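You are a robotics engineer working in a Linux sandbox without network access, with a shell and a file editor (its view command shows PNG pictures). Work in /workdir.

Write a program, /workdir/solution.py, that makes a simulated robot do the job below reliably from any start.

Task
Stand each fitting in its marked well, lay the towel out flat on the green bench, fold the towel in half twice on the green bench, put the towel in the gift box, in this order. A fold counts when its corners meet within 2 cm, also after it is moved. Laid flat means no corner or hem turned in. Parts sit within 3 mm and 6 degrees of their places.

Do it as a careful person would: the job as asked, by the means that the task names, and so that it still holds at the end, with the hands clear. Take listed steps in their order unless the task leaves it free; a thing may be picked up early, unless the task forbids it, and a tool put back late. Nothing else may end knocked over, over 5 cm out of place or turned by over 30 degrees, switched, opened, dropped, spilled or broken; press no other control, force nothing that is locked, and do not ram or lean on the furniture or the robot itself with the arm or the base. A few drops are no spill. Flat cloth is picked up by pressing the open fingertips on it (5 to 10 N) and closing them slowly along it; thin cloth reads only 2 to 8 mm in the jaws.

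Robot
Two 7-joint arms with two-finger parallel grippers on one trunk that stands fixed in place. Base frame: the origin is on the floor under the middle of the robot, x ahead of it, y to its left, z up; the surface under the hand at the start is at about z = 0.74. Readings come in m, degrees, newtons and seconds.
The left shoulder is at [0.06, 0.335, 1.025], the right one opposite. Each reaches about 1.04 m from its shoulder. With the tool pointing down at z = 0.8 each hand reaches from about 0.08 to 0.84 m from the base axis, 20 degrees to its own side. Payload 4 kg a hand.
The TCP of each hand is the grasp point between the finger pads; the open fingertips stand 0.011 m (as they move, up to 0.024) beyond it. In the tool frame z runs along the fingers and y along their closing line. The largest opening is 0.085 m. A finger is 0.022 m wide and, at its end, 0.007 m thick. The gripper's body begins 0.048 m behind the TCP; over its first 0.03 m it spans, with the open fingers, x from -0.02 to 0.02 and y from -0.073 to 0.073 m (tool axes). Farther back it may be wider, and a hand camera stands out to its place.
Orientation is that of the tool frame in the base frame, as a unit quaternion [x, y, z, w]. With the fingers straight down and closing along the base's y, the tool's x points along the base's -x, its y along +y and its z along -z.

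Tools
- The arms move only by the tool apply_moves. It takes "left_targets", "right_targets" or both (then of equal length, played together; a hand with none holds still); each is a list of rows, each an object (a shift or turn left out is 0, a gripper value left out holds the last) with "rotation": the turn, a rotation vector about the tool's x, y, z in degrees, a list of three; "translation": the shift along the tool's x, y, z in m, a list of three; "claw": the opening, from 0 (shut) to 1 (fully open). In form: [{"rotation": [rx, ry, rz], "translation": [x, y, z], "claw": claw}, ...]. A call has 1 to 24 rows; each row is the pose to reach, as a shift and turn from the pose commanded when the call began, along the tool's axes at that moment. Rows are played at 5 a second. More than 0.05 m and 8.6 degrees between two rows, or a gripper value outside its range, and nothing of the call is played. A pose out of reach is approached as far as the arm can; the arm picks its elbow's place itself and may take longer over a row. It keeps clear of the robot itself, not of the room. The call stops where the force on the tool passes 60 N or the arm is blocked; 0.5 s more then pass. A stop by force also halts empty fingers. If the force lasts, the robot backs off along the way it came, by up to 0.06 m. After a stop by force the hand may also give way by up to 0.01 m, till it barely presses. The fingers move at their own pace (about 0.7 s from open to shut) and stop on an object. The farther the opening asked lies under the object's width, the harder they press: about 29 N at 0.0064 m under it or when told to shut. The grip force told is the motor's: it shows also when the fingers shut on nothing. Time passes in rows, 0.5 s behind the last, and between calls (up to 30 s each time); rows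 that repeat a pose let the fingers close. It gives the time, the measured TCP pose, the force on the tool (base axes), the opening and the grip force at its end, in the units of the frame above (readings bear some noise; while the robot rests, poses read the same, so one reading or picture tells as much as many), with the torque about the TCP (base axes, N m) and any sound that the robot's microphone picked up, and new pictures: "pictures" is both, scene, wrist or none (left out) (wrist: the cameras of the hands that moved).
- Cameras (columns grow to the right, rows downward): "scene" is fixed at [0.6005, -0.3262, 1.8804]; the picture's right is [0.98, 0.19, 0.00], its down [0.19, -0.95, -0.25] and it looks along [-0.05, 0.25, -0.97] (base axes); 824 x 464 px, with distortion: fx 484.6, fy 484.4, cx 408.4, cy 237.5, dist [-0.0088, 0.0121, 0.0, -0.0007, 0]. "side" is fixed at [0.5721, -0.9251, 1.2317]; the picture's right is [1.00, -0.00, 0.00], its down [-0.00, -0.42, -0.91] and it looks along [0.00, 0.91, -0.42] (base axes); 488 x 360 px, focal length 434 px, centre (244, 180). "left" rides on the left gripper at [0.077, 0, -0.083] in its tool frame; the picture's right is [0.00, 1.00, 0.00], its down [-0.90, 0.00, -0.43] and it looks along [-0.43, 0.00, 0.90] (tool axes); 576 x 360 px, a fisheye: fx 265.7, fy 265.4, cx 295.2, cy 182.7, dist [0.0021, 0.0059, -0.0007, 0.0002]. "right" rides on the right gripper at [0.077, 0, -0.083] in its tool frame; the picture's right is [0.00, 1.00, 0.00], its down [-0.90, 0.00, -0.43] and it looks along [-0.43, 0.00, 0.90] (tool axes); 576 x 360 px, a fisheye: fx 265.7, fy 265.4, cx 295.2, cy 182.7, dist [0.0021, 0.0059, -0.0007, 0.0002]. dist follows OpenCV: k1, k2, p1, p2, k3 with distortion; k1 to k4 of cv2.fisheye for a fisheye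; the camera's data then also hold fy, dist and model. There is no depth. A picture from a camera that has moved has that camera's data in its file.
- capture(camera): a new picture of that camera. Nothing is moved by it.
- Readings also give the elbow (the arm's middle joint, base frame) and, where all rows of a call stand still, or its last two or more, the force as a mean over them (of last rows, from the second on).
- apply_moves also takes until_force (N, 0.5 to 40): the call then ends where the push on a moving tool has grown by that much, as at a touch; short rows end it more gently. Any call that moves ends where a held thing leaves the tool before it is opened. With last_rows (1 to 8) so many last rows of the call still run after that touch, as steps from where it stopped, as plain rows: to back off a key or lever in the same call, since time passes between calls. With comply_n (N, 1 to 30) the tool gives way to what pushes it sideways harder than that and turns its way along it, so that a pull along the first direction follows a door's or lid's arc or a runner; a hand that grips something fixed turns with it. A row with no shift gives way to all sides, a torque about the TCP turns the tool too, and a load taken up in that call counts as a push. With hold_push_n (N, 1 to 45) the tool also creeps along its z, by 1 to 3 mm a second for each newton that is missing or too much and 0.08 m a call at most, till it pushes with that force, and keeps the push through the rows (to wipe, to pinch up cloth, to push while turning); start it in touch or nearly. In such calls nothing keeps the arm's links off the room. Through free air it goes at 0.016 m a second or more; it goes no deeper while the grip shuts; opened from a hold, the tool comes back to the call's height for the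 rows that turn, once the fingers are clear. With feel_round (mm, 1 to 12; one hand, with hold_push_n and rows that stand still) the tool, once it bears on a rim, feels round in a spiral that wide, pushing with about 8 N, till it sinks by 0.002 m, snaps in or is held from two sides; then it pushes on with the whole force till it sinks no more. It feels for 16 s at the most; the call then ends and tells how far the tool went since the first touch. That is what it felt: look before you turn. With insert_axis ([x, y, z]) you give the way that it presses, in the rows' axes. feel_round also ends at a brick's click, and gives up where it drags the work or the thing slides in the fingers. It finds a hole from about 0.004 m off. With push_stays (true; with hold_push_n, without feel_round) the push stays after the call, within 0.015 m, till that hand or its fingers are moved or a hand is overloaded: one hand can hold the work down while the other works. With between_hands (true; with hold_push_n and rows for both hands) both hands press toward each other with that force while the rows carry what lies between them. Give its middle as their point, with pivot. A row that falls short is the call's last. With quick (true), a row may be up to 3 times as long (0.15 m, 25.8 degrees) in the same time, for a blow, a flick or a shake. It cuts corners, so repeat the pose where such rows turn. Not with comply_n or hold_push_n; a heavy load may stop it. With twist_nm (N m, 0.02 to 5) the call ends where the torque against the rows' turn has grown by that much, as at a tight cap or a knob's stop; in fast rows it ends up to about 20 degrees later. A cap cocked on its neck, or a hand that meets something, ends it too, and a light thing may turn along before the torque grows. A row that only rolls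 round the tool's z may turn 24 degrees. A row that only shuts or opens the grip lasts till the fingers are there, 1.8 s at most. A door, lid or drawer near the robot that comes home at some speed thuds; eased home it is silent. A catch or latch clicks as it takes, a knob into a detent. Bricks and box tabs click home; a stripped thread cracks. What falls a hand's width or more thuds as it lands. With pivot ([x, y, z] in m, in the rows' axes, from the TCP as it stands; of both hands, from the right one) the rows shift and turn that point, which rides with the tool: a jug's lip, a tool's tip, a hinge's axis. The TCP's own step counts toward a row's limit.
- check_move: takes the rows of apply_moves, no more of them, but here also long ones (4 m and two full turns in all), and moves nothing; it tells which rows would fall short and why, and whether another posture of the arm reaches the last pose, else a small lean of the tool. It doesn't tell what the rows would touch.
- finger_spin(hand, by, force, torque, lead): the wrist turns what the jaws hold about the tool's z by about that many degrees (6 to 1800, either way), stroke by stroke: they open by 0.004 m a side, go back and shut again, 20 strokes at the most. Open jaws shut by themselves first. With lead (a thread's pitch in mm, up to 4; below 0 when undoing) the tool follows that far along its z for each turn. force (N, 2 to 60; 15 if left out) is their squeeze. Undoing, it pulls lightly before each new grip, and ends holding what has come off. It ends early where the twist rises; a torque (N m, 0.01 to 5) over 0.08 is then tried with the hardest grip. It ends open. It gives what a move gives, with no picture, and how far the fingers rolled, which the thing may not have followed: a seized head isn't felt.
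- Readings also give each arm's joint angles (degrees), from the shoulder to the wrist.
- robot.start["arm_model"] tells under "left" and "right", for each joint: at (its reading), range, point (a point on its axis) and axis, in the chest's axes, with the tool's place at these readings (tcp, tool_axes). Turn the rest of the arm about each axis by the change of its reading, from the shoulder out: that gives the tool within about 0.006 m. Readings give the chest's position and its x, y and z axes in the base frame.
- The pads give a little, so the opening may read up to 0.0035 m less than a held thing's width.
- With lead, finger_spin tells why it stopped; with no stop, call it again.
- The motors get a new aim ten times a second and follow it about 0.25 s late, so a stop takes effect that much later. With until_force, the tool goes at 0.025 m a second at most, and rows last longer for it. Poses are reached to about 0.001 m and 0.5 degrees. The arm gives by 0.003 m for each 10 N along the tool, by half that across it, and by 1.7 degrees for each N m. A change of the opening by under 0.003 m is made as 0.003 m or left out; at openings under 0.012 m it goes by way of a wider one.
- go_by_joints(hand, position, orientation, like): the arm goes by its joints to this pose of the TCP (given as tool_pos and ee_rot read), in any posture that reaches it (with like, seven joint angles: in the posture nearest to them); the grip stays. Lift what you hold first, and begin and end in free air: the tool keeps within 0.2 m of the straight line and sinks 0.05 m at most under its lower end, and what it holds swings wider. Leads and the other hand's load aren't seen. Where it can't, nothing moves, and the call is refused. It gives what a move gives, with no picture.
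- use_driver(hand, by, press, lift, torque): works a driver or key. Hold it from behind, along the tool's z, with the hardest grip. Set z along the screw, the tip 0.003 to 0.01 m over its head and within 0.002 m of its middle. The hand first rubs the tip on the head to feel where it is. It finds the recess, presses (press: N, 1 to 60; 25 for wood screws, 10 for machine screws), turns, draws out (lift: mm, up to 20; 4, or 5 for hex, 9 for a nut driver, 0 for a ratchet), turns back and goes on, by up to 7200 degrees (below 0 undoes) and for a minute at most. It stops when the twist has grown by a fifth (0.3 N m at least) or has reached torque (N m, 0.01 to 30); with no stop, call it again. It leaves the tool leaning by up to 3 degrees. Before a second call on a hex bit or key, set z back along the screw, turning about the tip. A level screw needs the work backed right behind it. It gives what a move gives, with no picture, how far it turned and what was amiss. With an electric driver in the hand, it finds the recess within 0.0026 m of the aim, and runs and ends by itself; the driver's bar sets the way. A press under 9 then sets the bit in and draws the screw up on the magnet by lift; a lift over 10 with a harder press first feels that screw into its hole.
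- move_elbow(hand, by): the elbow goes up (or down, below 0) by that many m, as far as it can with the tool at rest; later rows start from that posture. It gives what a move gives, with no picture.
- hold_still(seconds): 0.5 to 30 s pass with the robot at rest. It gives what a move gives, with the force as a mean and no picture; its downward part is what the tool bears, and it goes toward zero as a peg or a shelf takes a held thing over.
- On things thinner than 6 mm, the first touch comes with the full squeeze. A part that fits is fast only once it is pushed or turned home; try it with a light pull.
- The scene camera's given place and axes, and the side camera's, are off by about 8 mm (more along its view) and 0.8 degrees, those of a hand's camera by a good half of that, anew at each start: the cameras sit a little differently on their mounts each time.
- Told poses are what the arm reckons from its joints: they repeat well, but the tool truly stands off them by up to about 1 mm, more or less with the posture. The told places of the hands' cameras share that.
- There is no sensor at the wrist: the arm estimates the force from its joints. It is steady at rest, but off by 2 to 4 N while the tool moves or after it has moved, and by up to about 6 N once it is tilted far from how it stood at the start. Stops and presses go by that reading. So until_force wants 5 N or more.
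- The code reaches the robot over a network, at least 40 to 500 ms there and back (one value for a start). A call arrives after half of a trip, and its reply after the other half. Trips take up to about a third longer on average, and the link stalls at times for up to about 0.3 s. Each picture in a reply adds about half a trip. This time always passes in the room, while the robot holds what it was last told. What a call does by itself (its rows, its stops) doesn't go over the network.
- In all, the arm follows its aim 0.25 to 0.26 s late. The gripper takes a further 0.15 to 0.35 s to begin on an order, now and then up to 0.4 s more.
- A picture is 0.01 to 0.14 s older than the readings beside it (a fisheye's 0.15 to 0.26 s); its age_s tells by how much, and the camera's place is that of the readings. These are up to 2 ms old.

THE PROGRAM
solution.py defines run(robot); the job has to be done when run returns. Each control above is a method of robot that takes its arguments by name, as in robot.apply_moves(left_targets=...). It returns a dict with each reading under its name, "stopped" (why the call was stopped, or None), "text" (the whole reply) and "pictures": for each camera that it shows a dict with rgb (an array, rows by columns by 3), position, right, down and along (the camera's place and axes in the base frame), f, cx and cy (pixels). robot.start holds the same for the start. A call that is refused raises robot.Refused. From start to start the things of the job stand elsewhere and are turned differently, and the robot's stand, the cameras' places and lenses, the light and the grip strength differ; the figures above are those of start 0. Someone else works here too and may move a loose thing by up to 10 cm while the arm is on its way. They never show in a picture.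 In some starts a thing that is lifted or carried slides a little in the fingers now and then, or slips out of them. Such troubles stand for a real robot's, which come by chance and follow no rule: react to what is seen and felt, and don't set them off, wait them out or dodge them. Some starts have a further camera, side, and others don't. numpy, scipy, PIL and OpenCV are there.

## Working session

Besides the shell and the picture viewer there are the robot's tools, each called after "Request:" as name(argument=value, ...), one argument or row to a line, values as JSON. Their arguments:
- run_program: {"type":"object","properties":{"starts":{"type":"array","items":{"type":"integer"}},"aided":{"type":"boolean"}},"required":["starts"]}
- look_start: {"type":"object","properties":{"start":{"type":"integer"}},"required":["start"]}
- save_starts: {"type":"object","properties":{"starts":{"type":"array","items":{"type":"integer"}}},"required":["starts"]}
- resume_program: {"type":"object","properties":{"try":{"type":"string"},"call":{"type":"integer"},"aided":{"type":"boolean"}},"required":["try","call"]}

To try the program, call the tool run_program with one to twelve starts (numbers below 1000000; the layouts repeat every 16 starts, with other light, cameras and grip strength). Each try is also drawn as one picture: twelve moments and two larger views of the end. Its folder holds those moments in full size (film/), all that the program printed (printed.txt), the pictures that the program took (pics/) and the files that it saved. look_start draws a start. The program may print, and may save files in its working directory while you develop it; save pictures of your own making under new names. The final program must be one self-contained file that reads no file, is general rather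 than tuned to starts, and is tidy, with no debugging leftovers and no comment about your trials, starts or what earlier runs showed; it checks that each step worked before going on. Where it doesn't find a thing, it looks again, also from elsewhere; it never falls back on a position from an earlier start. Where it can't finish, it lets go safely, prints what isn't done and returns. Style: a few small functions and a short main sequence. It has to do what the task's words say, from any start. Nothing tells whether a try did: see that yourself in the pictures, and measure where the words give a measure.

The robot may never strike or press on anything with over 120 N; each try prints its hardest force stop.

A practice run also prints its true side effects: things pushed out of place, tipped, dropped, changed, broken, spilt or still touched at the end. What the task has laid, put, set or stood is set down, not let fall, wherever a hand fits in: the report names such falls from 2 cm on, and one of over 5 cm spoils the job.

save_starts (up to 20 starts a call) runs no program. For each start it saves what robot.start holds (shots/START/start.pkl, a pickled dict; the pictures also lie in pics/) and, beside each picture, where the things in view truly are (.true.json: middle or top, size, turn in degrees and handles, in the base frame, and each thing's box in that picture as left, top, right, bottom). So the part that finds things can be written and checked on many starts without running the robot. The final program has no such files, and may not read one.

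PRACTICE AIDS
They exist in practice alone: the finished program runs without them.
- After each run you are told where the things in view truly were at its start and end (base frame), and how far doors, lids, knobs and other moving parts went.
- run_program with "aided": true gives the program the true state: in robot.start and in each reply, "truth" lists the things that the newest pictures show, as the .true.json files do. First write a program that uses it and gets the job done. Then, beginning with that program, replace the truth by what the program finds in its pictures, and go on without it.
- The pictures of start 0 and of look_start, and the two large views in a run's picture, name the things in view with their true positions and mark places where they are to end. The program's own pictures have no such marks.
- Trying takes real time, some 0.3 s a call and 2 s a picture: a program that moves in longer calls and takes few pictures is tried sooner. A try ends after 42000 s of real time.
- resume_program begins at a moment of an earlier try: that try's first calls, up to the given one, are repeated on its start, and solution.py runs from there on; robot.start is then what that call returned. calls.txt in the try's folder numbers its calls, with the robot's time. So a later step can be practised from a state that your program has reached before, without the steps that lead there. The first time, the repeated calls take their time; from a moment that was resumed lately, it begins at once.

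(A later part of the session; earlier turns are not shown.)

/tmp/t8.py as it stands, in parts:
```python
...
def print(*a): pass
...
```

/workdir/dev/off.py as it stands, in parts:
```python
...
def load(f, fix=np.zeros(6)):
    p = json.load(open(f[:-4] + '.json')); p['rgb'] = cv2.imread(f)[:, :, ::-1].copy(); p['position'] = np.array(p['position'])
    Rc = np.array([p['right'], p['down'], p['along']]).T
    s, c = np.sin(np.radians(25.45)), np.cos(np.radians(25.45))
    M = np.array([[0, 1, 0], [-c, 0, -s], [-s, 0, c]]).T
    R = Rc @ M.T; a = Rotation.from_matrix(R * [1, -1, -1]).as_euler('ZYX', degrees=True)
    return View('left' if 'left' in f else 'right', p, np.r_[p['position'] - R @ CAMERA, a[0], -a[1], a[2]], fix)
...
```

```bash
cd /workdir/dev; cat p5_hold.py
```

```text
# ---------------------------------------------------------------- handling the towel

TOWEL = np.array([0.27, 0.4])
HANG_Z = 1.39
SPLAY = -10
SKIM = np.array([(1.45, 1.1), (1.0, 0.94), (0.6, 0.74), (0.28, 0.42), (0.08, 0.14), (0, 0)])
OVER_RIM = np.array([(1.35, 1.27), (0.81, 0.84), (0.16, 0.24), (0, 0)])


class Site:
    """The places on the bench where the towel is worked."""

    def __init__(self, bench, box):
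        self.bench, self.box = bench, box
        self.near = max(bench[0, 0] + 0.04, 0.33)
        self.middle = np.array([self.near + 0.14, box[1] + BOX_HALF[1] + 0.24])
        self.hanging = np.array([min(bench[1, 0] - 0.18, 0.66), box[1] + BOX_HALF[1]])


def holds(rig, hands):
    return all(0.0012 < rig.width(hand) < 0.04 for hand in hands)


def reaching(arm, xy, z, heading, tilt=0.0):
    """A pose for the fingertips at a place, the fingers leaning outward as much as the arm needs."""
    outward, scored = along(arm.azimuth(xy) - heading), []
    for lean in (0, 10, -10, 20, -20, 30, 40, 50, 60, 70):
        pose = pose_at(xy, z, heading, tilt + lean * outward[0], lean * outward[1])
        scored.append((min(arm.slack(arm.posture(pose), NOTHING), 0.06) - abs(lean) * 5e-4, pose))
    return max(scored, key=lambda entry: entry[0])[1]


def scan(rig, hand, site, centre, distance=0.42):
    """The towel's outline, from two pictures round a place."""
    return Outline([rig.look_at(hand, centre + (shift, 0), distance) for shift in (0.0, -0.3 * distance)], site.bench)


def pinch_pose(arm, xy, closing, heading=None, tilts=(0, 10, -10, 20, -20, 30, -30)):
    """A pose with both fingertips on the bench that closes along a direction."""
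    wanted = arm.azimuth(xy) if heading is None else heading
    nearest = wanted + wrap(bearing(closing) + 90 - wanted, 180)
    headings = [nearest, nearest - np.sign(nearest - wanted) * 180][:1 + (heading is None)]
    ways = ([pose_at(xy, BENCH_Z + up, turn, tilt) for up in (0.11, 0.0)] for turn in headings for tilt in tilts)
    slack, way = arm.first_fit(ways, 0.03)
    if slack < 0:
        raise Mishap("the towel is out of reach")
    return way[1]


def pinch(rig, hand, pose, opening, drift, force=7):
    """Presses the open fingertips on the cloth and closes them along it, the hand drifting meanwhile."""
    rig.travel(hand, shifted(pose, z=0.11), [pose], opening)
    rig.move({hand: shifted(pose, z=0.035)}, opening, step=0.025, rest=1)
    rig.move({hand: shifted(pose, z=-0.012)}, step=0.005, until_force=6)
    touch = rig.pose(hand)
    shares = np.r_[0, 0, np.linspace(0, 1, 9)]
    rig.move({hand: [shifted(touch, share * np.array(drift)) for share in shares]},
             opening * (1 - np.r_[shares[1:], 1]), hold_push_n=force)
    if rig.width(hand) > 0.03:
        rig.stay([hand], 0.0, hold_push_n=force)
    rig.lift([hand], 0.008)
    if not holds(rig, [hand]):
        raise Mishap("the pinch took no cloth")


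def carry(rig, ways, step=0.04, rest=0):
    if rig.rehearse(ways)[1] < 0.025:
        rig.raise_elbows(ways)
    if rig.move(ways, step=step, rest=rest, ease=True) or not holds(rig, ways):
        raise Mishap("the towel left a hand")


def release(rig, hands, opening=0.04):
    rig.stay(hands, opening)
    rig.lift(hands, 0.09)


def unpinch(rig, hand, opening, drift, force=6):
    """Sets a pleat down and spreads it out again with the fingertips."""
    rig.move({hand: shifted(rig.pose(hand), z=-0.03)}, step=0.004, until_force=5)
    touch = rig.pose(hand)
    shares = np.linspace(0, 1, 9)[1:]
    rig.move({hand: [shifted(touch, share * np.array(drift)) for share in np.r_[0, shares]]},
             np.r_[0.006 + (opening - 0.006) * shares, opening], hold_push_n=force)
    rig.lift([hand], 0.06)


def hang(rig, site):
    """Lifts the towel with the left hand till it hangs free."""
    arm, heading = rig.arms["left"], rig.pose("left")[3]
    start, end = np.r_[rig.tip("left")[:2], 1.05, heading], np.r_[site.hanging, HANG_Z, arm.azimuth(site.hanging)]
    carry(rig, {"left": [reaching(arm, way[:2], *way[2:]) for way in np.linspace(start, end, 4)]})


def facing(arm, place, back=0.0, aside=0.0):
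    """A pose with the fingers nearly level, for taking cloth that hangs at a place."""
    heading = arm.azimuth(place) + 45
    xy = place[:2] - back * along(heading) + aside * along(heading + 90)
    return pose_at(xy, place[2], heading, 80, point=(0, 0, 0.008))


def find_lowest(rig, guess):
    """The lowest tip of the hanging towel from two sides, or None."""
    rays, under = [], rig.tip("left")[:2]
    for aside, up in ((-0.045, 0.0), (0.045, 0.03)):
        rig.move({"right": facing(rig.arms["right"], guess + (0, 0, up), 0.12, aside)})
        rays.append(hanging_tips(rig.look("right"), guess[:2]))
    met = [meeting(pair) for pair in itertools.product(*rays)]
    print('LOWEST', [(p.round(3).tolist(), round(m * 1000)) for p, m in met])
    met = [(place[2] + 5 * miss, place) for place, miss in met if miss < 0.008 and norm(place[:2] - under) < 0.16]
    return min(met, key=lambda entry: entry[0])[1] if met else None


def take_lowest(rig):
    """Takes the lowest tip of the hanging towel, most likely a corner, with the right hand."""
    arm, guess = rig.arms["right"], np.r_[rig.tip("left")[:2], 1.03]
    rig.travel("right", facing(arm, guess, 0.12, -0.045), grip=OPEN)
    for attempt in range(6):
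        tip = find_lowest(rig, guess)
        if tip is None or tip[2] > 1.08:
            if rig.tip("left")[2] > 1.2:
                carry(rig, {"left": shifted(rig.pose("left"), z=-0.08)})
            continue
        settled, guess = norm(tip - guess) < 0.02 or attempt > 3, np.r_[tip[:2], max(tip[2], 0.88)]
        if settled:
            rig.move({"right": [facing(arm, guess + (0, 0, 0.022), back) for back in (0.07, 0)]}, step=0.02, rest=1)
            snap(rig)
            rig.stay(["right"], 0.0)
            if holds(rig, ["right"]):
                return
            rig.move({"right": facing(arm, guess, 0.12)}, OPEN)
    raise Mishap("the hanging corner wasn't caught")


def level_hands(rig, span):
    """Turns the cloth that hangs from the left hand to the right one half way to level."""
    middle, ways = (rig.tip("left") + rig.tip("right")) / 2, {}
    for hand, arm in rig.arms.items():
        place = middle + arm.side * span / 2 * np.r_[0, along(35)]
        ways[hand] = reaching(arm, place[:2], place[2], arm.azimuth(place))
    carry(rig, ways)


def lay(rig, ends, way, drop, headings, tilt=0.0, low=0.012, path=SKIM):
    """Lifts the towel till it hangs by a drop, and draws it out one way as the hands come down to their ends."""
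    top = BENCH_Z + drop + 0.05

    def poses(hand):
        arm, here, heading = rig.arms[hand], rig.tip(hand), rig.pose(hand)[3]
        start = ends[hand] - drop * path[0, 0] * way
        shift = start - here[:2]
        middle = here[:2] + shift / 2
        if len(ends) > 1:
            apart = here[:2] - rig.tip(OTHER[hand])[:2] + ends[hand] - ends[OTHER[hand]]
            middle += unit(apart) * (norm(ends["left"] - ends["right"]) / 2 - norm(apart) / 4)
        there = [(here[:2], top, heading)] if min(rig.tip(held)[2] for held in ends) < 0.85 else []
        there += [(middle, (max(here[2], top) + top) / 2, (heading + headings[hand]) / 2), (start, top, headings[hand])]
        down = [(ends[hand] - drop * short * way, BENCH_Z + max(drop * up, low), headings[hand]) for short, up in path]
        return [[reaching(arm, *station, tilt) for station in leg] for leg in (there, down)]

    ways = {hand: poses(hand) for hand in ends}
    carry(rig, {hand: ways[hand][0] for hand in ends}, rest=2)
    snap(rig)
    carry(rig, {hand: ways[hand][1] for hand in ends}, step=0.03)
    snap(rig)


def lay_between(rig, end, way, drop, span=None, headings=None, line=90, **options):
    """Lays the towel toward a bearing with both hands, the line from right to left turned to another."""
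    apart = (rig.tip("left") - rig.tip("right"))[:2]
    half = (span or norm(apart)) / 2 * along(line)
    headings = {**{hand: rig.pose(hand)[3] + wrap(line - bearing(apart)) for hand in HANDS}, **(headings or {})}
    lay(rig, {"left": end + half, "right": end - half}, along(way), drop, headings, **options)
```

```bash
cd /workdir/dev; cat p6_towel.py e6.py shim.py mk.sh ed.py sm.sh lg.sh
```

```text
# ---------------------------------------------------------------- laying flat, folding, boxing

def survey_towel(rig, site):
    """The towel's outline, with both hands out of the way."""
    rig.park("right")
    outline = scan(rig, "left", site, site.middle)
    show(rig, outline)
    if outline.area < 0.005:
        raise Mishap("the towel isn't in sight")
    return outline


def is_flat(outline):
    size = outline.rectangle()[2]
    square = sum(corner.clean for corner in outline.corners())
    return square == 4 and (np.abs(size / TOWEL - 1) < 0.065).all() and outline.area > 0.93 * TOWEL.prod()


def pinch_tip(rig, outline, attempt):
    """Takes, with the left hand, the tip of a heap that is most likely a corner."""
    centre = outline.grid.xy[outline.mask].mean(0)
    tips = sorted(outline.corners(), key=lambda c: c.angle / 3000 - norm(c.point - centre) - 0.1 * c.clean)
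    tip = tips[attempt % len(tips)].point if tips else outline.line[norm(outline.line - centre).argmax()]
    inward = unit(outline.grid.xy[outline.mask & (norm(outline.grid.xy - tip) < 0.06)].mean(0) - tip)
    pose = pinch_pose(rig.arms["left"], tip + 0.028 * inward, along(bearing(inward) + 90))
    print('TIP', tip, inward, pose)
    pinch(rig, "left", pose, 0.07, 0.005 * inward)


def pinch_corner(rig, hand, corner, toward):
    """Takes a corner by a pleat across the edge that leads toward a place; gives the other edge."""
    held, other = sorted(corner.edges, key=lambda edge: edge @ (corner.point - toward))
    pose = pinch_pose(rig.arms[hand], corner.point + 0.025 * held + 0.016 * other, held, 0)
    print('CORNER', hand, corner.point, held, other, pose)
    pinch(rig, hand, pose, 0.034, 0.015 * held)
    return other


def long_edge(outline):
    """The left and right corner of a long edge that lies open, or None."""
    def fits(a, b):
        line = a.point - b.point
        return (abs(norm(line) - TOWEL[1] + 0.02) < 0.04 and line[1] > 0.25
                and (b.edges @ unit(line)).max() > 0.92 and (a.edges @ unit(line)).min() < -0.92)

    clean = [corner for corner in outline.corners() if corner.clean]
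    pairs = [pair for pair in itertools.permutations(clean, 2) if fits(*pair) and outline.area > 0.6 * TOWEL.prod()]
    return max(pairs, key=lambda pair: norm(pair[0].point - pair[1].point), default=None)


def spread_by_edge(rig, site, left, right):
    pinch_corner(rig, "left", left, right.point)
    away = pinch_corner(rig, "right", right, left.point)[0] < 0
    span = min(norm(rig.tip("left") - rig.tip("right")) + 0.025, TOWEL[1] - 0.082)
    print('EDGE', away, norm(rig.tip("left") - rig.tip("right")), span)
    lay_between(rig, site.middle + (0.15 if away else -0.135, 0), 0 if away else 180, 0.25, span)
    for hand, arm in rig.arms.items():
        unpinch(rig, hand, 0.04, (0, 0.02 * arm.side))


def spread_by_neighbour(rig, site):
    """Takes the corner next to the right hand's with the left hand, if it lies open, and lays the towel by both."""
    grip = rig.tip("right")[:2]
    outline = scan(rig, "left", site, site.middle)
    show(rig, outline)
    print('dist', [round(norm(c.point - grip), 3) for c in outline.corners()])
    found = [c for c in outline.corners() if c.clean and 0.295 < norm(c.point - grip) < 0.395
             and (c.edges @ unit(grip - c.point)).max() > 0.9]
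    if found:
        pinch_corner(rig, "left", min(found, key=lambda c: c.point[0]), grip)
        lay_between(rig, site.middle - (0.135, 0), 180, 0.25, headings={"right": 50})
        unpinch(rig, "left", 0.04, (0, 0.02))


def spread_heap(rig, site, outline, attempt):
    """Hangs the towel up to find one corner, lays it out to find the next, and spreads it by the two."""
    pinch_tip(rig, outline, attempt)
    hang(rig, site)
    take_lowest(rig)
    span = norm(rig.tip("left") - rig.tip("right")) - 0.005
    print('SPAN', span)
    if span < 0.24:
        rig.stay(["left"], OPEN)
        rig.lift(["left"], 0.04)
        rig.park("left")
        lay(rig, {"right": site.middle - (0.135, 0.1)}, along(180), 0.26, {"right": 45})
    else:
        level_hands(rig, span)
        lay_between(rig, site.middle + (0.16, -0.01), 0, 0.23, span, {"left": -30, "right": 45}, low=0.04)
        rig.lift(["left"], -0.025)
        release(rig, ["left"])
        spread_by_neighbour(rig, site)
    rig.lift(["right"], BENCH_Z + 0.012 - rig.tip("right")[2])
    release(rig, ["right"])


def recover(rig, site):
    """Sets down what the hands still hold, and opens them."""
    for hand in HANDS:
        if not holds(rig, [hand]):
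            rig.stay([hand], OPEN)
            rig.lift([hand], max(0.9 - rig.tip(hand)[2], 0.0))
            rig.park(hand)
    held = [hand for hand in HANDS if holds(rig, [hand])]
    if held and max(rig.tip(hand)[2] for hand in held) > 0.8:
        span = norm(rig.tip("left") - rig.tip("right")) if len(held) > 1 else 0.0
        for z in (1.1, BENCH_Z + 0.04):
            rig.move({hand: reaching(rig.arms[hand], site.middle + (0, rig.arms[hand].side * span / 2), z,
                                     rig.arms[hand].azimuth(site.middle)) for hand in held})
    if held:
        release(rig, held)


def lay_flat(rig, site):
    for attempt in range(8):
        try:
            outline = survey_towel(rig, site)
            if is_flat(outline):
                return outline
            if rig.reply['clock'] > 620: break
            edge = long_edge(outline)
            if edge:
                spread_by_edge(rig, site, *edge)
            else:
                spread_heap(rig, site, outline, 0)
        except Mishap as e:
            print('MISHAP', e); snap(rig)
            recover(rig, site)
    raise Failed("the towel isn't flat")


def fold_lengthwise(rig, site, outline):
    """Lifts the towel by both ends of its long middle line and lays it down doubled, along x beside the box."""
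    centre, (across, length), _ = outline.rectangle()
    corners = np.array([corner.point for corner in outline.corners() if corner.clean])
    for hand, arm in rig.arms.items():
        outward = length * np.sign(length[1]) * arm.side
        end = corners[(corners - centre) @ outward > 0].mean(0) + 0.004 * across * np.sign(across[0])
        pinch(rig, hand, pinch_pose(arm, end - 0.022 * outward, across, -90), 0.04, 0.004 * outward)
    lay_between(rig, site.middle + (0.05, -0.17), -90, 0.135, line=180)
    release(rig, HANDS, 0.03)


def pinch_across(rig, outline, offset, opening):
    """Takes all layers of the folded towel at both sides, some way from its middle along x."""
    centre, (across, length), size = outline.rectangle()
    for hand, arm in rig.arms.items():
        outward = across * np.sign(across[1]) * arm.side
        place = centre + offset * length * np.sign(length[0]) + (size[0] / 2 - 0.02) * outward
        pinch(rig, hand, pinch_pose(arm, place, length, 90 * arm.side, [SPLAY]), opening, 0.003 * outward, 9)


def fold_across(rig, site, outline):
    """Lifts the doubled towel by its middle and lays it down in four layers."""
    pinch_across(rig, outline, 0.003, 0.045)
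    lay_between(rig, site.middle - (0.1, 0.11), 180, 0.195, tilt=SPLAY)
    release(rig, HANDS, 0.035)


def box_towel(rig, site, outline):
    """Lifts the folded towel by its last fold and lays it into the compartment."""
    pinch_across(rig, outline, 0.014 - outline.rectangle()[2][1] / 2, 0.056)
    lay_between(rig, on_box(site.box, COMPARTMENT - (0.082, 0)), 180, 0.185, tilt=SPLAY, low=0.02, path=OVER_RIM)
    release(rig, HANDS, 0.03)
def snap(rig):
    for cam in ('scene', 'side'):
        if cam in rig.robot.start['pictures']: rig.robot.capture(camera=cam)
def show(rig, o):
    if o.area < .005: print('OUTLINE none'); return
    c, ax, size = o.rectangle()
    print('OUTLINE area %.3f' % (o.area / .108), 'c', c, 'ang %.0f' % wrap(bearing(ax[0]), 180), 'size', size, [(c.point.round(3).tolist(), round(c.angle), int(c.clean)) for c in o.corners()])
def run(robot):
    spy, rig = begin(robot)
    try:
        bench, box = survey(rig)
        print('bench', bench.ravel(), 'box', box, 'fix', rig.camera_fix)
        stand_fittings(rig, bench, box)
        site = Site(bench, box)
        save_state(rig, 'fit', bench=bench, box=box)
        o = lay_flat(rig, site); snap(rig)
        save_state(rig, 'flat', bench=bench, box=box)
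        fold_lengthwise(rig, site, o)
        o = survey_towel(rig, site); snap(rig)
        save_state(rig, 'fold1', bench=bench, box=box)
        fold_across(rig, site, o)
        o = survey_towel(rig, site); snap(rig)
        save_state(rig, 'fold2', bench=bench, box=box)
        box_towel(rig, site, o); rig.park('left')
        show(rig, scan(rig, 'right', site, box[:2], .33)); rig.park('right'); snap(rig)
    except (Failed, Mishap) as e:
        builtins.print('FAILED', e); print('FAILED', e)
    pickle.dump(spy.log, open('log.pkl', 'wb'))


# ---- development shim
import time, pickle, os, sys, builtins
np.set_printoptions(precision=4, suppress=True, linewidth=200)
LOG = open('log.txt', 'w')
def print(*a): builtins.print(*a, file=LOG, flush=True)
class Spy:
    def __init__(s, robot): s.r = robot; s.start = robot.start; s.Refused = robot.Refused; s.n = 0; s.log = []; s.truth = robot.start.get('truth'); s.lastT = None
    def __getattr__(s, name):
        f = getattr(s.r, name)
        def call(**kw):
            t = time.time(); s.n += 1
            try: L = f(**kw)
            except s.Refused as e: print(s.n, name, 'REFUSED', e); raise
            fr = sys._getframe(1); who = []
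            while fr and fr.f_code.co_name != 'run': who.append(fr.f_code.co_name); fr = fr.f_back
            who = [w for w in who if w not in ('move', 'stay')][:2]
            o = []
            for h in HANDS:
                if h + '_targets' in kw or kw.get('hand') == h:
                    a = Rotation.from_matrix(Rotation.from_quat(L[h + '_ee_rot']).as_matrix() * [1, -1, -1]).as_euler('ZYX', degrees=True) * [1, -1, 1]
                    o.append('%s %.4f %.4f %.4f h%.0f t%.0f r%.0f w%.1f F%.0f,%.0f,%.0f' % (h[0].upper(), *L[h + '_tool_pos'], *a, L[h + '_width'] * 1000, *L[h + '_ft_force']))
            print(s.n, '%.0fs(%.0f)' % (L.get('clock', 0), time.time() - t), '<'.join(who), *o, '!' + L['stopped'][15:75] if L['stopped'] else '', 'PIC' if L.get('pictures') else '')
            if 'feel_round' in kw: print('   ', L['text'].splitlines()[-2:])
            for c, p in (L.get('pictures') or {}).items():
                os.makedirs('v', exist_ok=True); cv2.imwrite('v/%03d_%s.png' % (s.n, c), p['rgb'][..., ::-1])
                import json; json.dump({k: np.array(v).tolist() for k, v in p.items() if k != 'rgb'}, open('v/%03d_%s.json' % (s.n, c), 'w'))
            if L.get('truth'):
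                s.truth = L['truth'] + [x for x in s.truth or [] if x['name'] not in [y['name'] for y in L['truth']]]
                for x in L['truth']:
                    if x['name'] == 'towel' and x['own_corners'] != s.lastT: s.lastT = x['own_corners']; print('      T', str(x['own_corners']).replace('0.', '.').replace(', ', ' '), x['lies_open'], x['top_z'])
            if name != 'capture': s.log.append((s.n, {k: v for k, v in L.items() if k not in ('pictures', 'text')}))
            return L
        return call
def begin(robot):
    spy = Spy(robot); rig = Rig(spy); return spy, rig
def save_state(rig, name, **kw):
    pickle.dump(dict(arms={h: a.__dict__ for h, a in rig.arms.items()}, fix=rig.camera_fix, heading=dict(rig.heading), call=rig.robot.n, reply={k: v for k, v in rig.reply.items() if k != 'pictures'}, **kw), open(name + '.pkl', 'wb'))
    print('STATE', name, rig.robot.n)
#!/bin/bash
cd /workdir; cat dev/p[0-9]_*.py dev/shim.py $1 > solution.py; python3 -m py_compile solution.py; date
def sub(f,a,b):
    f='/workdir/dev/'+f; s=open(f).read(); assert a in s,(f,a); open(f,'w').write(s.replace(a,b))
def cut(f,a,b,new):
    f='/workdir/dev/'+f; s=open(f).read(); i=s.index(a); j=s.index(b,i) if b else len(s); open(f,'w').write(s[:i]+new+s[j:])
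#!/bin/bash
for d in "$@"; do echo -n "== ${d##*start}: "; grep -E 'MISHAP|SPAN|OUTLINE|STATE|TIP|CORNER|REFUSED|held thing left' $d/log.txt | awk '{ if ($1=="OUTLINE") printf "%s ", substr($3,2,3); else if ($1=="SPAN") printf "S%.2f ", $2; else if ($1=="MISHAP") printf "[%s] ", substr($0,8); else if ($1=="STATE") printf "<%s %s> ", $2,$3; else if (index($0,"held thing")) printf "{slip %s %s} ",$1,$3; else printf "%s ", substr($1,1,1)} END {print ""}'; done
#!/bin/bash
# usage: lg.sh dir [from-pattern]
awk -v p="${2:-STATE fit}" 'f{print} index($0,p){f=1}' $1/log.txt | grep -v 'travel<\|set_posture\|look<\|snap' | sed 's/array//g; s/np.float64//g; s/(right hand)//; s/(left hand)//; s/ 0\./ ./g; s/-0\./-./g' | cut -c1-${3:-170}
```

```bash
cd /workdir; cat > /tmp/st.py <<'E'
import sys,re,numpy as np
for d in sys.argv[1:]:
    L=open(d+'/log.txt').read().splitlines(); print('==',d)
    T=None;O=None
    for l in L+['STATE end']:
        if l.strip().startswith('T '): T=l.strip()
        if l.startswith('OUTLINE'): O=l[:90]
        if l.startswith('STATE') and 'fit' not in l: print(' ',l[6:],T,'\n     ',O)
E
python3 /tmp/st.py runs/008_start{0,1,7,8,14,15}; ls runs/008_start7 runs/008_start7/v | head -80; cat runs/008_start7/printed.txt | tail -30
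```

```text
== runs/008_start0
  flat 288 T [[.636 .421 .743] [.366 .418 .743] [.383 .022 .743] [.648 .035 .744]] 0.98 0.75 
      OUTLINE area 0.984 c [0.5026 0.2256] ang 2 size [0.2726 0.3865] [([0.382, 0.021], 88, 1), 
  fold1 314 T [[.327 .177 .743] [.344 .206 .745] [.733 .172 .744] [.715 .156 .75]] 0.52 0.772 
      OUTLINE area 0.515 c [0.526 0.121] ang 87 size [0.1377 0.4008] [([0.325, 0.056], 91, 1), (
  fold2 339 T [[.558 .144 .743] [.56 .178 .743] [.566 .168 .755] [.545 .175 .76]] 0.27 0.773 
      OUTLINE area 0.277 c [0.4629 0.1108] ang 84 size [0.148  0.2015] [([0.354, 0.06], 100, 1),
  end T [[.539 -.076 .747] [.54 -.05 .748] [.545 -.071 .762] [.513 -.047 .765]] 0.28 0.782 
      OUTLINE area 0.285 c [ 0.4359 -0.1138] ang 88 size [0.1482 0.2085] []
== runs/008_start1
  flat 236 T [[.373 .379 .743] [.642 .376 .743] [.644 -.015 .743] [.373 -.015 .743]] 1.0 0.75 
      OUTLINE area 0.980 c [0.5019 0.1819] ang 0 size [0.2725 0.3852] [([0.375, -0.013], 94, 1),
  fold1 262 T [[.328 .125 .744] [.33 .137 .748] [.718 .136 .751] [.715 .132 .745]] 0.5 0.759 
      OUTLINE area 0.518 c [0.5234 0.0679] ang -89 size [0.1411 0.3929] [([0.323, -0.005], 83, 1
  fold2 287 T [[.58 .083 .743] [.546 .131 .743] [.559 .139 .744] [.586 .099 .754]] 0.28 0.775 
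      OUTLINE area 0.294 c [0.4683 0.0671] ang 88 size [0.1474 0.2111] [([0.364, 0.001], 98, 1),
  end T [[.508 -.146 .747] [.494 -.115 .748] [.482 -.095 .747] [.51 -.145 .77]] 0.27 0.783 
      OUTLINE area 0.304 c [ 0.3967 -0.1592] ang 80 size [0.1555 0.2123] [([0.475, -0.255], 99, 
== runs/008_start7
  flat 243 T [[.35 .08 .744] [.62 .069 .748] [.632 .465 .745] [.357 .467 .743]] 0.99 0.749 
      OUTLINE area 0.988 c [0.4953 0.2679] ang -1 size [0.2712 0.3896] [([0.351, 0.077], 84, 1),
  fold1 269 T [[.753 .225 .744] [.747 .236 .753] [.362 .234 .75] [.366 .23 .743]] 0.52 0.768 
      OUTLINE area 0.515 c [0.5575 0.1638] ang -90 size [0.1383 0.3931] [([0.361, 0.097], 96, 1)
  fold2 294 T [[.605 .21 .748] [.596 .22 .762] [.573 .218 .743] [.601 .207 .743]] 0.27 0.769 
      OUTLINE area 0.270 c [0.496  0.1578] ang 83 size [0.1416 0.2025] [([0.393, 0.105], 104, 1)
  end T [[.594 -.023 .76] [.581 -.008 .77] [.59 -.018 .747] [.596 -.02 .753]] 0.26 0.775 
      OUTLINE area 0.285 c [ 0.4884 -0.059 ] ang 80 size [0.1479 0.2069] []
== runs/008_start8
  flat 348 T [[.317 -.02 .743] [.587 -.024 .743] [.586 .373 .743] [.309 .366 .743]] 1.0 0.747 
      OUTLINE area 0.987 c [0.4543 0.1723] ang 1 size [0.2714 0.3901] [([0.317, -0.022], 90, 1),
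  fold1 374 T [[.724 .086 .745] [.721 .114 .743] [.326 .134 .744] [.331 .121 .743]] 0.53 0.77 
      OUTLINE area 0.517 c [0.5228 0.0588] ang 86 size [0.1399 0.393 ] [([0.324, -0.004], 91, 1)
  fold2 399 T [[.579 .095 .743] [.561 .137 .743] [.532 .124 .744] [.568 .07 .743]] 0.3 0.773 
      OUTLINE area 0.293 c [0.4623 0.0628] ang 89 size [0.1498 0.2093] [([0.362, -0.006], 95, 1)
  end T [[.462 -.153 .75] [.43 -.079 .747] [.42 -.092 .747] [.451 -.166 .747]] 0.31 0.779 
      OUTLINE area 0.328 c [ 0.3398 -0.1578] ang 87 size [0.1663 0.2189] []
== runs/008_start14
  flat 289 T [[.693 -.014 .743] [.423 -.031 .743] [.407 .364 .743] [.674 .374 .745]] 0.99 0.751 
      OUTLINE area 0.977 c [0.5436 0.173 ] ang 2 size [0.2689 0.3874] [([0.424, -0.031], 89, 1),
  fold1 315 T [[.756 .13 .752] [.754 .125 .746] [.366 .129 .745] [.369 .142 .75]] 0.5 0.759 
      OUTLINE area 0.518 c [0.5603 0.0682] ang 89 size [0.1399 0.3952] [([0.358, -0.001], 83, 1)
  fold2 340 T [[.59 .141 .743] [.62 .066 .757] [.619 .064 .743] [.563 .136 .743]] 0.29 0.776 
      OUTLINE area 0.297 c [0.5004 0.0629] ang 86 size [0.1565 0.2087] [([0.407, -0.001], 98, 0)
  end T [[.568 -.083 .751] [.61 -.164 .76] [.609 -.154 .747] [.571 -.088 .747]] 0.31 0.785 
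      OUTLINE area 0.311 c [ 0.4909 -0.1532] ang 79 size [0.155  0.2261] []
== runs/008_start15
  flat 341 T [[.314 .036 .743] [.585 .035 .743] [.581 .431 .743] [.309 .428 .746]] 1.0 0.749 
      OUTLINE area 0.993 c [0.4529 0.233 ] ang 0 size [0.2737 0.39  ] [([0.319, 0.038], 94, 1), 
  fold1 367 T [[.728 .175 .743] [.715 .181 .747] [.325 .178 .749] [.338 .208 .743]] 0.51 0.76 
      OUTLINE area 0.507 c [0.5248 0.1283] ang 87 size [0.1386 0.3921] [([0.328, 0.059], 88, 1),
  fold2 392 T [[.565 .163 .754] [.551 .175 .755] [.552 .158 .743] [.563 .175 .746]] 0.27 0.776 
      OUTLINE area 0.275 c [0.4598 0.1089] ang 85 size [0.1466 0.2032] [([0.36, 0.061], 109, 0),
  end T [[.483 -.054 .76] [.467 -.042 .761] [.488 -.052 .747] [.491 -.042 .754]] 0.25 0.782 
      OUTLINE area 0.281 c [ 0.3867 -0.1055] ang 86 size [0.1486 0.2021] []
runs/008_start7:
calls.txt
film
film.png
fit.pkl
flat.pkl
fold1.pkl
fold2.pkl
log.pkl
log.txt
pics
printed.txt
solution.py
v

runs/008_start7/v:
003_left.json
003_left.png
004_right.json
004_right.png
006_right.json
006_right.png
009_left.json
009_left.png
012_left.json
012_left.png
016_right.json
016_right.png
018_right.json
018_right.png
021_right.json
021_right.png
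023_right.json
023_right.png
027_left.json
027_left.png
030_right.json
030_right.png
032_right.json
032_right.png
039_right.json
039_right.png
047_right.json
047_right.png
054_right.json
054_right.png
062_right.json
062_right.png
069_right.json
069_right.png
077_right.json
077_right.png
084_right.json
084_right.png
093_left.json
093_left.png
095_left.json
095_left.png
105_right.json
105_right.png
107_right.json
107_right.png
109_right.json
109_right.png
111_right.json
111_right.png
113_scene.json
113_scene.png
114_side.json
114_side.png
118_scene.json
118_scene.png
119_side.json
119_side.png
121_scene.json
121_scene.png
122_side.json
122_side.png
127_left.json
127_left.png
```

```bash
cd /workdir; dev/lg.sh runs/008_start8 "STATE flat" 190; cat dev/tops.py dev/mont.py
```

```text
350 676s(3) pinch<fold_lengthwise L .4523 .3455 .7991 h-89 t-0 r0 w40.0 F1,-0,-1  
351 679s(8) pinch<fold_lengthwise L .4525 .3462 .7665 h-89 t-0 r0 w40.0 F1,0,2 !9 : the force on the tool changed by as much as w 
352 683s(24) pinch<fold_lengthwise L .4526 .3483 .7681 h-89 t0 r0 w4.4 F0,-4,7  
      T [[.317 -.02 .743] [.591 -.017 .743] [.561 .38 .743] [.332 .374 .743]] .95 .757
353 684s(5) lift<pinch L .4520 .3496 .7721 h-89 t0 r-0 w4.0 F2,0,-3  
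      T [[.317 -.019 .743] [.592 -.015 .743] [.559 .382 .743] [.335 .376 .743]] .95 .761
      T [[.318 -.019 .743] [.592 -.015 .743] [.559 .382 .743] [.335 .376 .743]] .95 .761
355 689s(8) pinch<fold_lengthwise R .4553 -.0002 .7982 h-89 t0 r0 w40.0 F-1,-1,0  
356 692s(13) pinch<fold_lengthwise R .4555 .0006 .7665 h-89 t0 r0 w40.0 F-1,-2,3 !9 : the force on the tool changed by as much as  
357 700s(49) pinch<fold_lengthwise R .4553 -.0012 .7679 h-89 t-0 r0 w6.4 F-0,-0,7  
      T [[.334 -.02 .743] [.574 -.016 .743] [.56 .381 .743] [.335 .375 .743]] .9 .762
358 701s(5) lift<pinch R .4544 -.0038 .7732 h-89 t-0 r-0 w6.0 F-0,-1,0  
      T [[.334 -.02 .744] [.574 -.017 .743] [.56 .38 .743] [.335 .375 .743]] .9 .763
359 707s(47) carry<lay L .3488 .2398 .9474 h-15 t0 r0 w4.0 F2,1,-0 R .6580 .1464 .9428 h-15 t26 r24 w4.0 F-1,-2,1  
      T [[.701 .145 .811] [.696 .152 .81] [.31 .23 .82] [.316 .22 .805]] .21 .943
360 709s(21) carry<lay L .3432 .2016 .9479 h0 t0 r-0 w4.0 F3,2,-2 R .6845 .1911 .9394 h1 t38 r31 w4.0 F-3,-1,1  
      T [[.72 .185 .819] [.713 .19 .816] [.318 .191 .817] [.325 .182 .802]] .14 .944
      T [[.72 .184 .82] [.713 .189 .816] [.318 .192 .817] [.325 .184 .802]] .14 .944
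      T [[.72 .185 .82] [.713 .19 .816] [.318 .192 .817] [.325 .184 .802]] .14 .945
363 714s(35) carry<lay L .3450 .0064 .7748 h1 t0 r0 w4.0 F5,3,3 R .6860 .0001 .7712 h1 t36 r19 w4.0 F-4,0,5  
      T [[.722 .097 .744] [.718 .123 .743] [.32 .122 .745] [.327 .11 .743]] .48 .775
      T [[.722 .097 .744] [.718 .123 .743] [.321 .122 .745] [.327 .11 .743]] .48 .775
366 716s(15) release<fold_lengthwise L .3447 .0063 .7746 h1 t0 r0 w30.0 F3,-1,2 R .6860 .0002 .7725 h1 t36 r19 w30.0 F-1,-1,4  
      T [[.723 .088 .745] [.719 .116 .743] [.325 .134 .744] [.33 .121 .743]] .51 .775
367 718s(8) lift<release L .3438 .0071 .8639 h1 t-0 r0 w30.0 F1,0,-2 R .6867 -.0002 .8595 h1 t36 r19 w30.0 F-1,-0,0  
      T [[.724 .086 .745] [.721 .114 .743] [.326 .134 .744] [.331 .121 .743]] .53 .77
OUTLINE area .517 c [0.5228 .0588] ang 86 size [0.1399 .393 ] [([0.324, -.004], 91, 1), ([0.72, .113], 95, 1), ([0.326, .132], 93, 1)]
STATE fold1 374
376 734s(2) pinch<pinch_across L .5282 .1124 .7978 h86 t-10 r-0 w45.2 F1,-2,-1  
377 736s(7) pinch<pinch_across L .5299 .1118 .7700 h86 t-10 r-0 w45.2 F2,0,2 !8 : the force on the tool changed by as much as w 
      T [[.724 .086 .745] [.721 .114 .743] [.327 .136 .744] [.333 .123 .743]] .52 .77
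378 744s(56) pinch<pinch_across L .5300 .1120 .7705 h86 t-10 r-0 w7.6 F1,-3,10  
      T [[.711 .104 .745] [.705 .131 .743] [.35 .153 .745] [.354 .14 .743]] .49 .772
379 745s(7) lift<pinch L .5294 .1145 .7729 h86 t-10 r0 w6.8 F2,-2,1  
381 751s(14) pinch<pinch_across R .5214 .0044 .7973 h-94 t-10 r-0 w44.8 F-0,1,1  
382 753s(19) pinch<pinch_across R .5218 .0055 .7792 h-94 t-10 r-0 w45.2 F1,0,2 !6 : the force on the tool changed by as much as  
383 764s(139) pinch<pinch_across R .5238 .0073 .7703 h-94 t-10 r0 w8.0 F-1,-0,11  
      T [[.708 .084 .744] [.706 .113 .743] [.349 .136 .745] [.355 .124 .743]] .46 .772
384 764s(13) lift<pinch R .5219 .0063 .7725 h-94 t-10 r-0 w7.6 F1,2,2  
      T [[.707 .084 .744] [.706 .112 .743] [.349 .137 .745] [.355 .124 .743]] .46 .772
385 769s(67) carry<lay L .6527 .1190 1.0083 h90 t-10 r0 w4.4 F0,-4,-0 R .6480 .0093 1.0071 h-90 t-15 r9 w7.2 F0,1,-0  
      T [[.665 .09 .784] [.652 .124 .808] [.649 .117 .801] [.643 .078 .782]] .09 1.003
      T [[.662 .089 .784] [.65 .123 .808] [.647 .117 .801] [.642 .077 .781]] .09 1.003
      T [[.658 .09 .784] [.646 .124 .809] [.643 .118 .801] [.637 .078 .782]] .09 1.003
388 774s(55) carry<lay L .3716 .1199 .7757 h90 t-10 r-0 w4.4 F3,-2,4 R .3733 .0121 .7771 h-90 t-10 r1 w7.2 F2,1,7  
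      T [[.57 .089 .743] [.552 .131 .743] [.523 .121 .745] [.558 .065 .743]] .28 .772
391 777s(27) release<fold_across L .3718 .1199 .7763 h90 t-10 r-0 w35.2 F1,0,-0 R .3735 .0121 .7787 h-90 t-10 r1 w35.2 F-0,-1,1  
      T [[.579 .095 .743] [.56 .137 .743] [.532 .124 .744] [.568 .07 .743]] .28 .773
392 779s(8) lift<release L .3710 .1199 .8633 h90 t-10 r0 w35.2 F3,-1,-1 R .3724 .0127 .8625 h-90 t-10 r-0 w35.2 F1,-2,0  
      T [[.579 .095 .743] [.561 .137 .743] [.532 .124 .744] [.568 .07 .743]] .3 .773
OUTLINE area .293 c [0.4623 .0628] ang 89 size [0.1498 .2093] [([0.362, -.006], 95, 1), ([0.564, -.018], 92, 1), ([0.557, .134], 111, 0), ([0.359, .139], 92, 1)]
STATE fold2 399
401 797s(3) pinch<pinch_across L .3727 .1241 .7979 h88 t-10 r0 w56.4 F1,-0,-0  
402 799s(14) pinch<pinch_across L .3738 .1237 .7702 h88 t-10 r-0 w56.8 F2,-1,4 !9 : the force on the tool changed by as much as w 
403 803s(36) pinch<pinch_across L .3733 .1256 .7718 h88 t-10 r-0 w6.0 F1,-2,9  
      T [[.563 .11 .743] [.532 .154 .743] [.513 .134 .745] [.555 .084 .743]] .28 .774
404 804s(9) lift<pinch L .3723 .1268 .7765 h89 t-10 r0 w5.6 F2,-2,-0  
      T [[.563 .11 .743] [.532 .154 .743] [.514 .134 .746] [.555 .084 .743]] .29 .776
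406 810s(11) pinch<pinch_across R .3706 .0054 .7969 h-91 t-10 r-0 w56.0 F0,-1,2  
407 812s(18) pinch<pinch_across R .3711 .0071 .7700 h-91 t-10 r0 w56.0 F-1,-0,5 !9 : the force on the tool changed by as much as  
      T [[.563 .109 .743] [.532 .154 .743] [.514 .134 .746] [.555 .083 .743]] .29 .776
408 817s(42) pinch<pinch_across R .3716 .0062 .7727 h-92 t-10 r1 w10.0 F-2,3,10  
      T [[.559 .087 .743] [.536 .136 .743] [.514 .118 .746] [.548 .063 .743]] .27 .776
409 818s(9) lift<pinch R .3706 .0042 .7767 h-92 t-10 r0 w9.6 F-1,2,1  
      T [[.559 .085 .743] [.536 .135 .743] [.514 .117 .746] [.548 .061 .743]] .27 .778
410 823s(49) carry<lay L .5130 -.0968 .9973 h89 t-10 r-0 w5.2 F0,0,-0 R .5149 -.2189 .9965 h-91 t-10 r-0 w9.6 F-1,0,-0  
      T [[.529 -.159 .778] [.522 -.086 .816] [.527 -.099 .803] [.522 -.167 .778]] .09 .998
      T [[.532 -.159 .778] [.523 -.085 .817] [.527 -.098 .803] [.525 -.167 .779]] .1 .998
      T [[.525 -.159 .778] [.52 -.086 .817] [.524 -.099 .803] [.519 -.167 .778]] .09 .998
413 828s(36) carry<lay L .2629 -.0961 .7832 h90 t-10 r-0 w5.2 F3,0,1 R .2704 -.2133 .7835 h-91 t0 r-17 w9.2 F2,-1,3  
      T [[.46 -.153 .75] [.428 -.079 .747] [.418 -.092 .747] [.45 -.166 .747]] .29 .784
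416 830s(11) release<box_towel L .2631 -.0963 .7827 h90 t-10 r-0 w30.4 F2,-0,1 R .2691 -.2133 .7833 h-91 t0 r-17 w30.4 F1,-1,2  
      T [[.462 -.153 .75] [.43 -.078 .747] [.42 -.092 .747] [.451 -.166 .747]] .3 .779
417 831s(6) lift<release L .2637 -.0966 .8733 h90 t-10 r0 w30.4 F2,1,-2 R .2696 -.2129 .8722 h-91 t0 r-17 w30.4 F-1,-1,-0  
      T [[.462 -.153 .75] [.43 -.079 .747] [.42 -.092 .747] [.451 -.166 .747]] .31 .779
OUTLINE area .328 c [ .3398 -.1578] ang 87 size [0.1663 .2189] []
exec(open('/workdir/dev/off.py').read())
# usage: tops.py out cols rundir...   top-down pictures of every scan
out,cols=sys.argv[1],int(sys.argv[2]); ims=[]
for d in sys.argv[3:]:
    L=open(d+'/log.txt').read().splitlines(); last=[]
    st=int(d.rstrip('/').split('start')[-1].split('_')[0]); T=truth(st); tb=T['green bench_top'][0]
    g=Grid((tb[0]-.33,tb[1]-.16),(tb[0]+.24,tb[1]+.47),.0021)
    for l in L:
        if 'PIC' in l and 'look' in l: last.append(int(l.split()[0]))
        if l.startswith('OUTLINE'):
            V=[load(glob.glob(d+'/v/%03d_*t.png'%n)[0]) for n in last[-2:]]
            im=V[0].colours(g.xy,CLOTH_Z); s=V[1].sees(g.xy,CLOTH_Z)&~V[0].sees(g.xy,CLOTH_Z); im[s]=V[1].colours(g.xy,CLOTH_Z)[s]
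            im=up(im*1.15); cv2.putText(im,'%d:%d'%(st,last[-1]),(3,14),0,.5,(255,255,255),1); ims.append(im)
h,w=np.min([i.shape[:2] for i in ims],0); M=np.zeros((h*((len(ims)+cols-1)//cols),w*cols,3),np.uint8)
for k,i in enumerate(ims): M[k//cols*h:k//cols*h+h,k%cols*w:k%cols*w+w]=i[:h,:w]
cv2.imwrite(out,M)
import sys,cv2,numpy as np,os
# usage: mont.py out cols scale files...
out,cols,sc=sys.argv[1],int(sys.argv[2]),float(sys.argv[3])
ims=[]
for f in sys.argv[4:]:
    i=cv2.imread(f); i=cv2.resize(i,None,fx=sc,fy=sc,interpolation=cv2.INTER_CUBIC if sc>1 else cv2.INTER_AREA)
    cv2.putText(i,os.path.basename(f)[:-4],(3,14),0,0.45,(255,255,255),1); ims.append(i)
h=max(i.shape[0] for i in ims); w=max(i.shape[1] for i in ims)
M=np.zeros((h*((len(ims)+cols-1)//cols),w*cols,3),np.uint8)
for k,i in enumerate(ims): M[k//cols*h:k//cols*h+i.shape[0],k%cols*w:k%cols*w+i.shape[1]]=i
cv2.imwrite(out,M)
```

```bash
cd /workdir; ls runs/008_start8/v | grep png | awk -F_ '$1>345' | tr '\n' ' '; ls runs/008_start1/v | grep png | awk -F_ '$1>230' | tr '\n' ' '; cat dev/off.py; tail -20 runs/008_start7/calls.txt; python3 - <<'E'
import json,glob
f=sorted(glob.glob('/workdir/shots/7/pics/*.true.json'))[0]
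for x in json.load(open(f)): print(x)
E
```

```text
346_left.png 347_scene.png 348_side.png 361_scene.png 362_side.png 364_scene.png 365_side.png 370_left.png 372_left.png 373_scene.png 374_side.png 386_scene.png 387_side.png 389_scene.png 390_side.png 395_left.png 397_left.png 398_scene.png 399_side.png 411_scene.png 412_side.png 414_scene.png 415_side.png 421_right.png 423_right.png 426_scene.png 427_side.png 232_left.png 234_left.png 235_scene.png 236_side.png 249_scene.png 250_side.png 252_scene.png 253_side.png 258_left.png 260_left.png 261_scene.png 262_side.png 274_scene.png 275_side.png 277_scene.png 278_side.png 283_left.png 285_left.png 286_scene.png 287_side.png 299_scene.png 300_side.png 302_scene.png 303_side.png 309_right.png 311_right.png 314_scene.png 315_side.png import json, glob, pickle, sys, os, time
for f in sorted(glob.glob('/workdir/dev/p[0-9]_*.py')): exec(compile(open(f).read(), f, 'exec'))
np.set_printoptions(precision=4, suppress=True, linewidth=200)
def load(f, fix=np.zeros(6)):
    p = json.load(open(f[:-4] + '.json')); p['rgb'] = cv2.imread(f)[:, :, ::-1].copy(); p['position'] = np.array(p['position'])
    Rc = np.array([p['right'], p['down'], p['along']]).T
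    s, c = np.sin(np.radians(25.45)), np.cos(np.radians(25.45))
    M = np.array([[0, 1, 0], [-c, 0, -s], [-s, 0, c]]).T
    R = Rc @ M.T; a = Rotation.from_matrix(R * [1, -1, -1]).as_euler('ZYX', degrees=True)
    return View('left' if 'left' in f else 'right', p, np.r_[p['position'] - R @ CAMERA, a[0], -a[1], a[2]], fix)
def truth(st):
    T = {}
    for c in ('scene', 'left', 'right', 'side'):
        try: ts = json.load(open(f'/workdir/shots/{st%16}/pics/000_{c}.true.json'))['things']
        except FileNotFoundError: continue
        for t in ts:
            k = t['name'] + ('_top' if 'top' in t else ''); p = tuple(t.get('centre', t.get('top'))[:2])
            if p not in T.setdefault(k, []): T[k].append(p)
    return {k: np.array(v) for k, v in T.items()}
def up(img): return np.ascontiguousarray(np.clip(img, 0, 255).astype(np.uint8)[::-1, ::-1, ::-1])
301 600.2 s apply_moves
302 602.6 s apply_moves
303 607.0 s apply_moves
304 607.8 s apply_moves
305 613.5 s apply_moves
306 613.5 s capture
307 613.8 s capture
308 618.3 s apply_moves
309 618.4 s capture
310 618.6 s capture
311 619.9 s apply_moves
312 621.1 s apply_moves
313 624.5 s apply_moves
314 629.5 s apply_moves
315 630.3 s apply_moves
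316 631.6 s apply_moves
317 632.4 s apply_moves
318 635.0 s apply_moves
319 635.1 s capture
320 635.3 s capture
time_s
things
```

```bash
cd /workdir; python3 - <<'E'
import json,glob
f=sorted(glob.glob('/workdir/shots/7/pics/*scene.true.json'))[0]
for x in json.load(open(f))['things']: print(x)
E
cat > dev/crop.py <<'E'
import sys,cv2,numpy as np,os
# usage: crop.py out cols size files... crops round the orange towel
out,cols,S=sys.argv[1],int(sys.argv[2]),int(sys.argv[3]); ims=[]
for f in sys.argv[4:]:
    i=cv2.imread(f); b,g,r=np.moveaxis(np.log(cv2.GaussianBlur(i.astype(np.float32),(0,0),1)+8),-1,0)
    m=((r-b>.75)&(r-g>.25)).astype(np.uint8); n,l,st,_=cv2.connectedComponentsWithStats(m)
    if n>1:
        k=1+st[1:,4].argmax(); x,y,w,h=st[k,:4]; s=int(max(w,h)*.62)+8; cx,cy=x+w//2,y+h//2
        i=cv2.getRectSubPix(i,(2*s,2*s),(float(cx),float(cy)))
    i=cv2.resize(i,(S,S),interpolation=cv2.INTER_CUBIC)
    cv2.putText(i,f.split('start')[-1].split('/')[0]+':'+os.path.basename(f)[:-4],(3,14),0,0.45,(255,255,255),1); ims.append(i)
M=np.zeros((S*((len(ims)+cols-1)//cols),S*cols,3),np.uint8)
for k,i in enumerate(ims): M[k//cols*S:k//cols*S+S,k%cols*S:k%cols*S+S]=i
cv2.imwrite(out,M)
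E
cd runs/008_start8/v; python3 /workdir/dev/crop.py /tmp/a.png 4 380 362_side.png 365_side.png 370_left.png 374_side.png 387_side.png 390_side.png 395_left.png 399_side.png 412_side.png 415_side.png 421_right.png 427_side.png
```

```text
{'name': 'bath plug', 'centre': [0.589, 0.092, 0.757], 'size': [0.038, 0.038, 0.034], 'yaw': 49.0, 'tilt': 0, 'foot_top_z': [0.74, 0.774], 'box': [371, 258, 383, 270]}
{'name': 'drain strainer', 'centre': [0.712, -0.037, 0.758], 'size': [0.044, 0.044, 0.036], 'yaw': -49.0, 'tilt': 0, 'foot_top_z': [0.74, 0.776], 'box': [336, 219, 349, 233]}
{'name': 'suction hook', 'centre': [0.669, 0.057, 0.759], 'size': [0.035, 0.035, 0.038], 'yaw': 3.0, 'tilt': 0, 'foot_top_z': [0.74, 0.778], 'box': [349, 248, 359, 258]}
{'name': 'suction hook', 'centre': [0.709, -0.173, 0.759], 'size': [0.035, 0.035, 0.038], 'yaw': 51.0, 'tilt': 0, 'foot_top_z': [0.74, 0.778], 'box': [341, 182, 351, 193]}
{'name': 'towel', 'centre': [0.505, 0.227, 0.766], 'corners': [[0.401, 0.24, 0.752], [0.61, 0.157, 0.759], [0.649, 0.183, 0.75], [0.466, 0.329, 0.752]], 'top_z': 0.812, 'own_corners': [[0.466, 0.329, 0.752], [0.51, 0.259, 0.745], [0.649, 0.183, 0.75], [0.473, 0.296, 0.779]], 'lies_open': 0.22, 'box': [358, 282, 433, 331]}
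{'name': 'green bench', 'top': [0.635, 0.12, 0.74], 'size': [0.93, 0.6], 'yaw': -90.0}
{'name': 'gift box', 'top': [0.495, -0.058, 0.744], 'size': [0.179, 0.242], 'yaw': -90.0}
{'name': 'gift box', 'centre': [0.495, -0.095, 0.757], 'size': [0.262, 0.25, 0.035], 'yaw': -90.0, 'tilt': 0, 'foot_top_z': [0.74, 0.775], 'box': [368, 171, 444, 250]}
```

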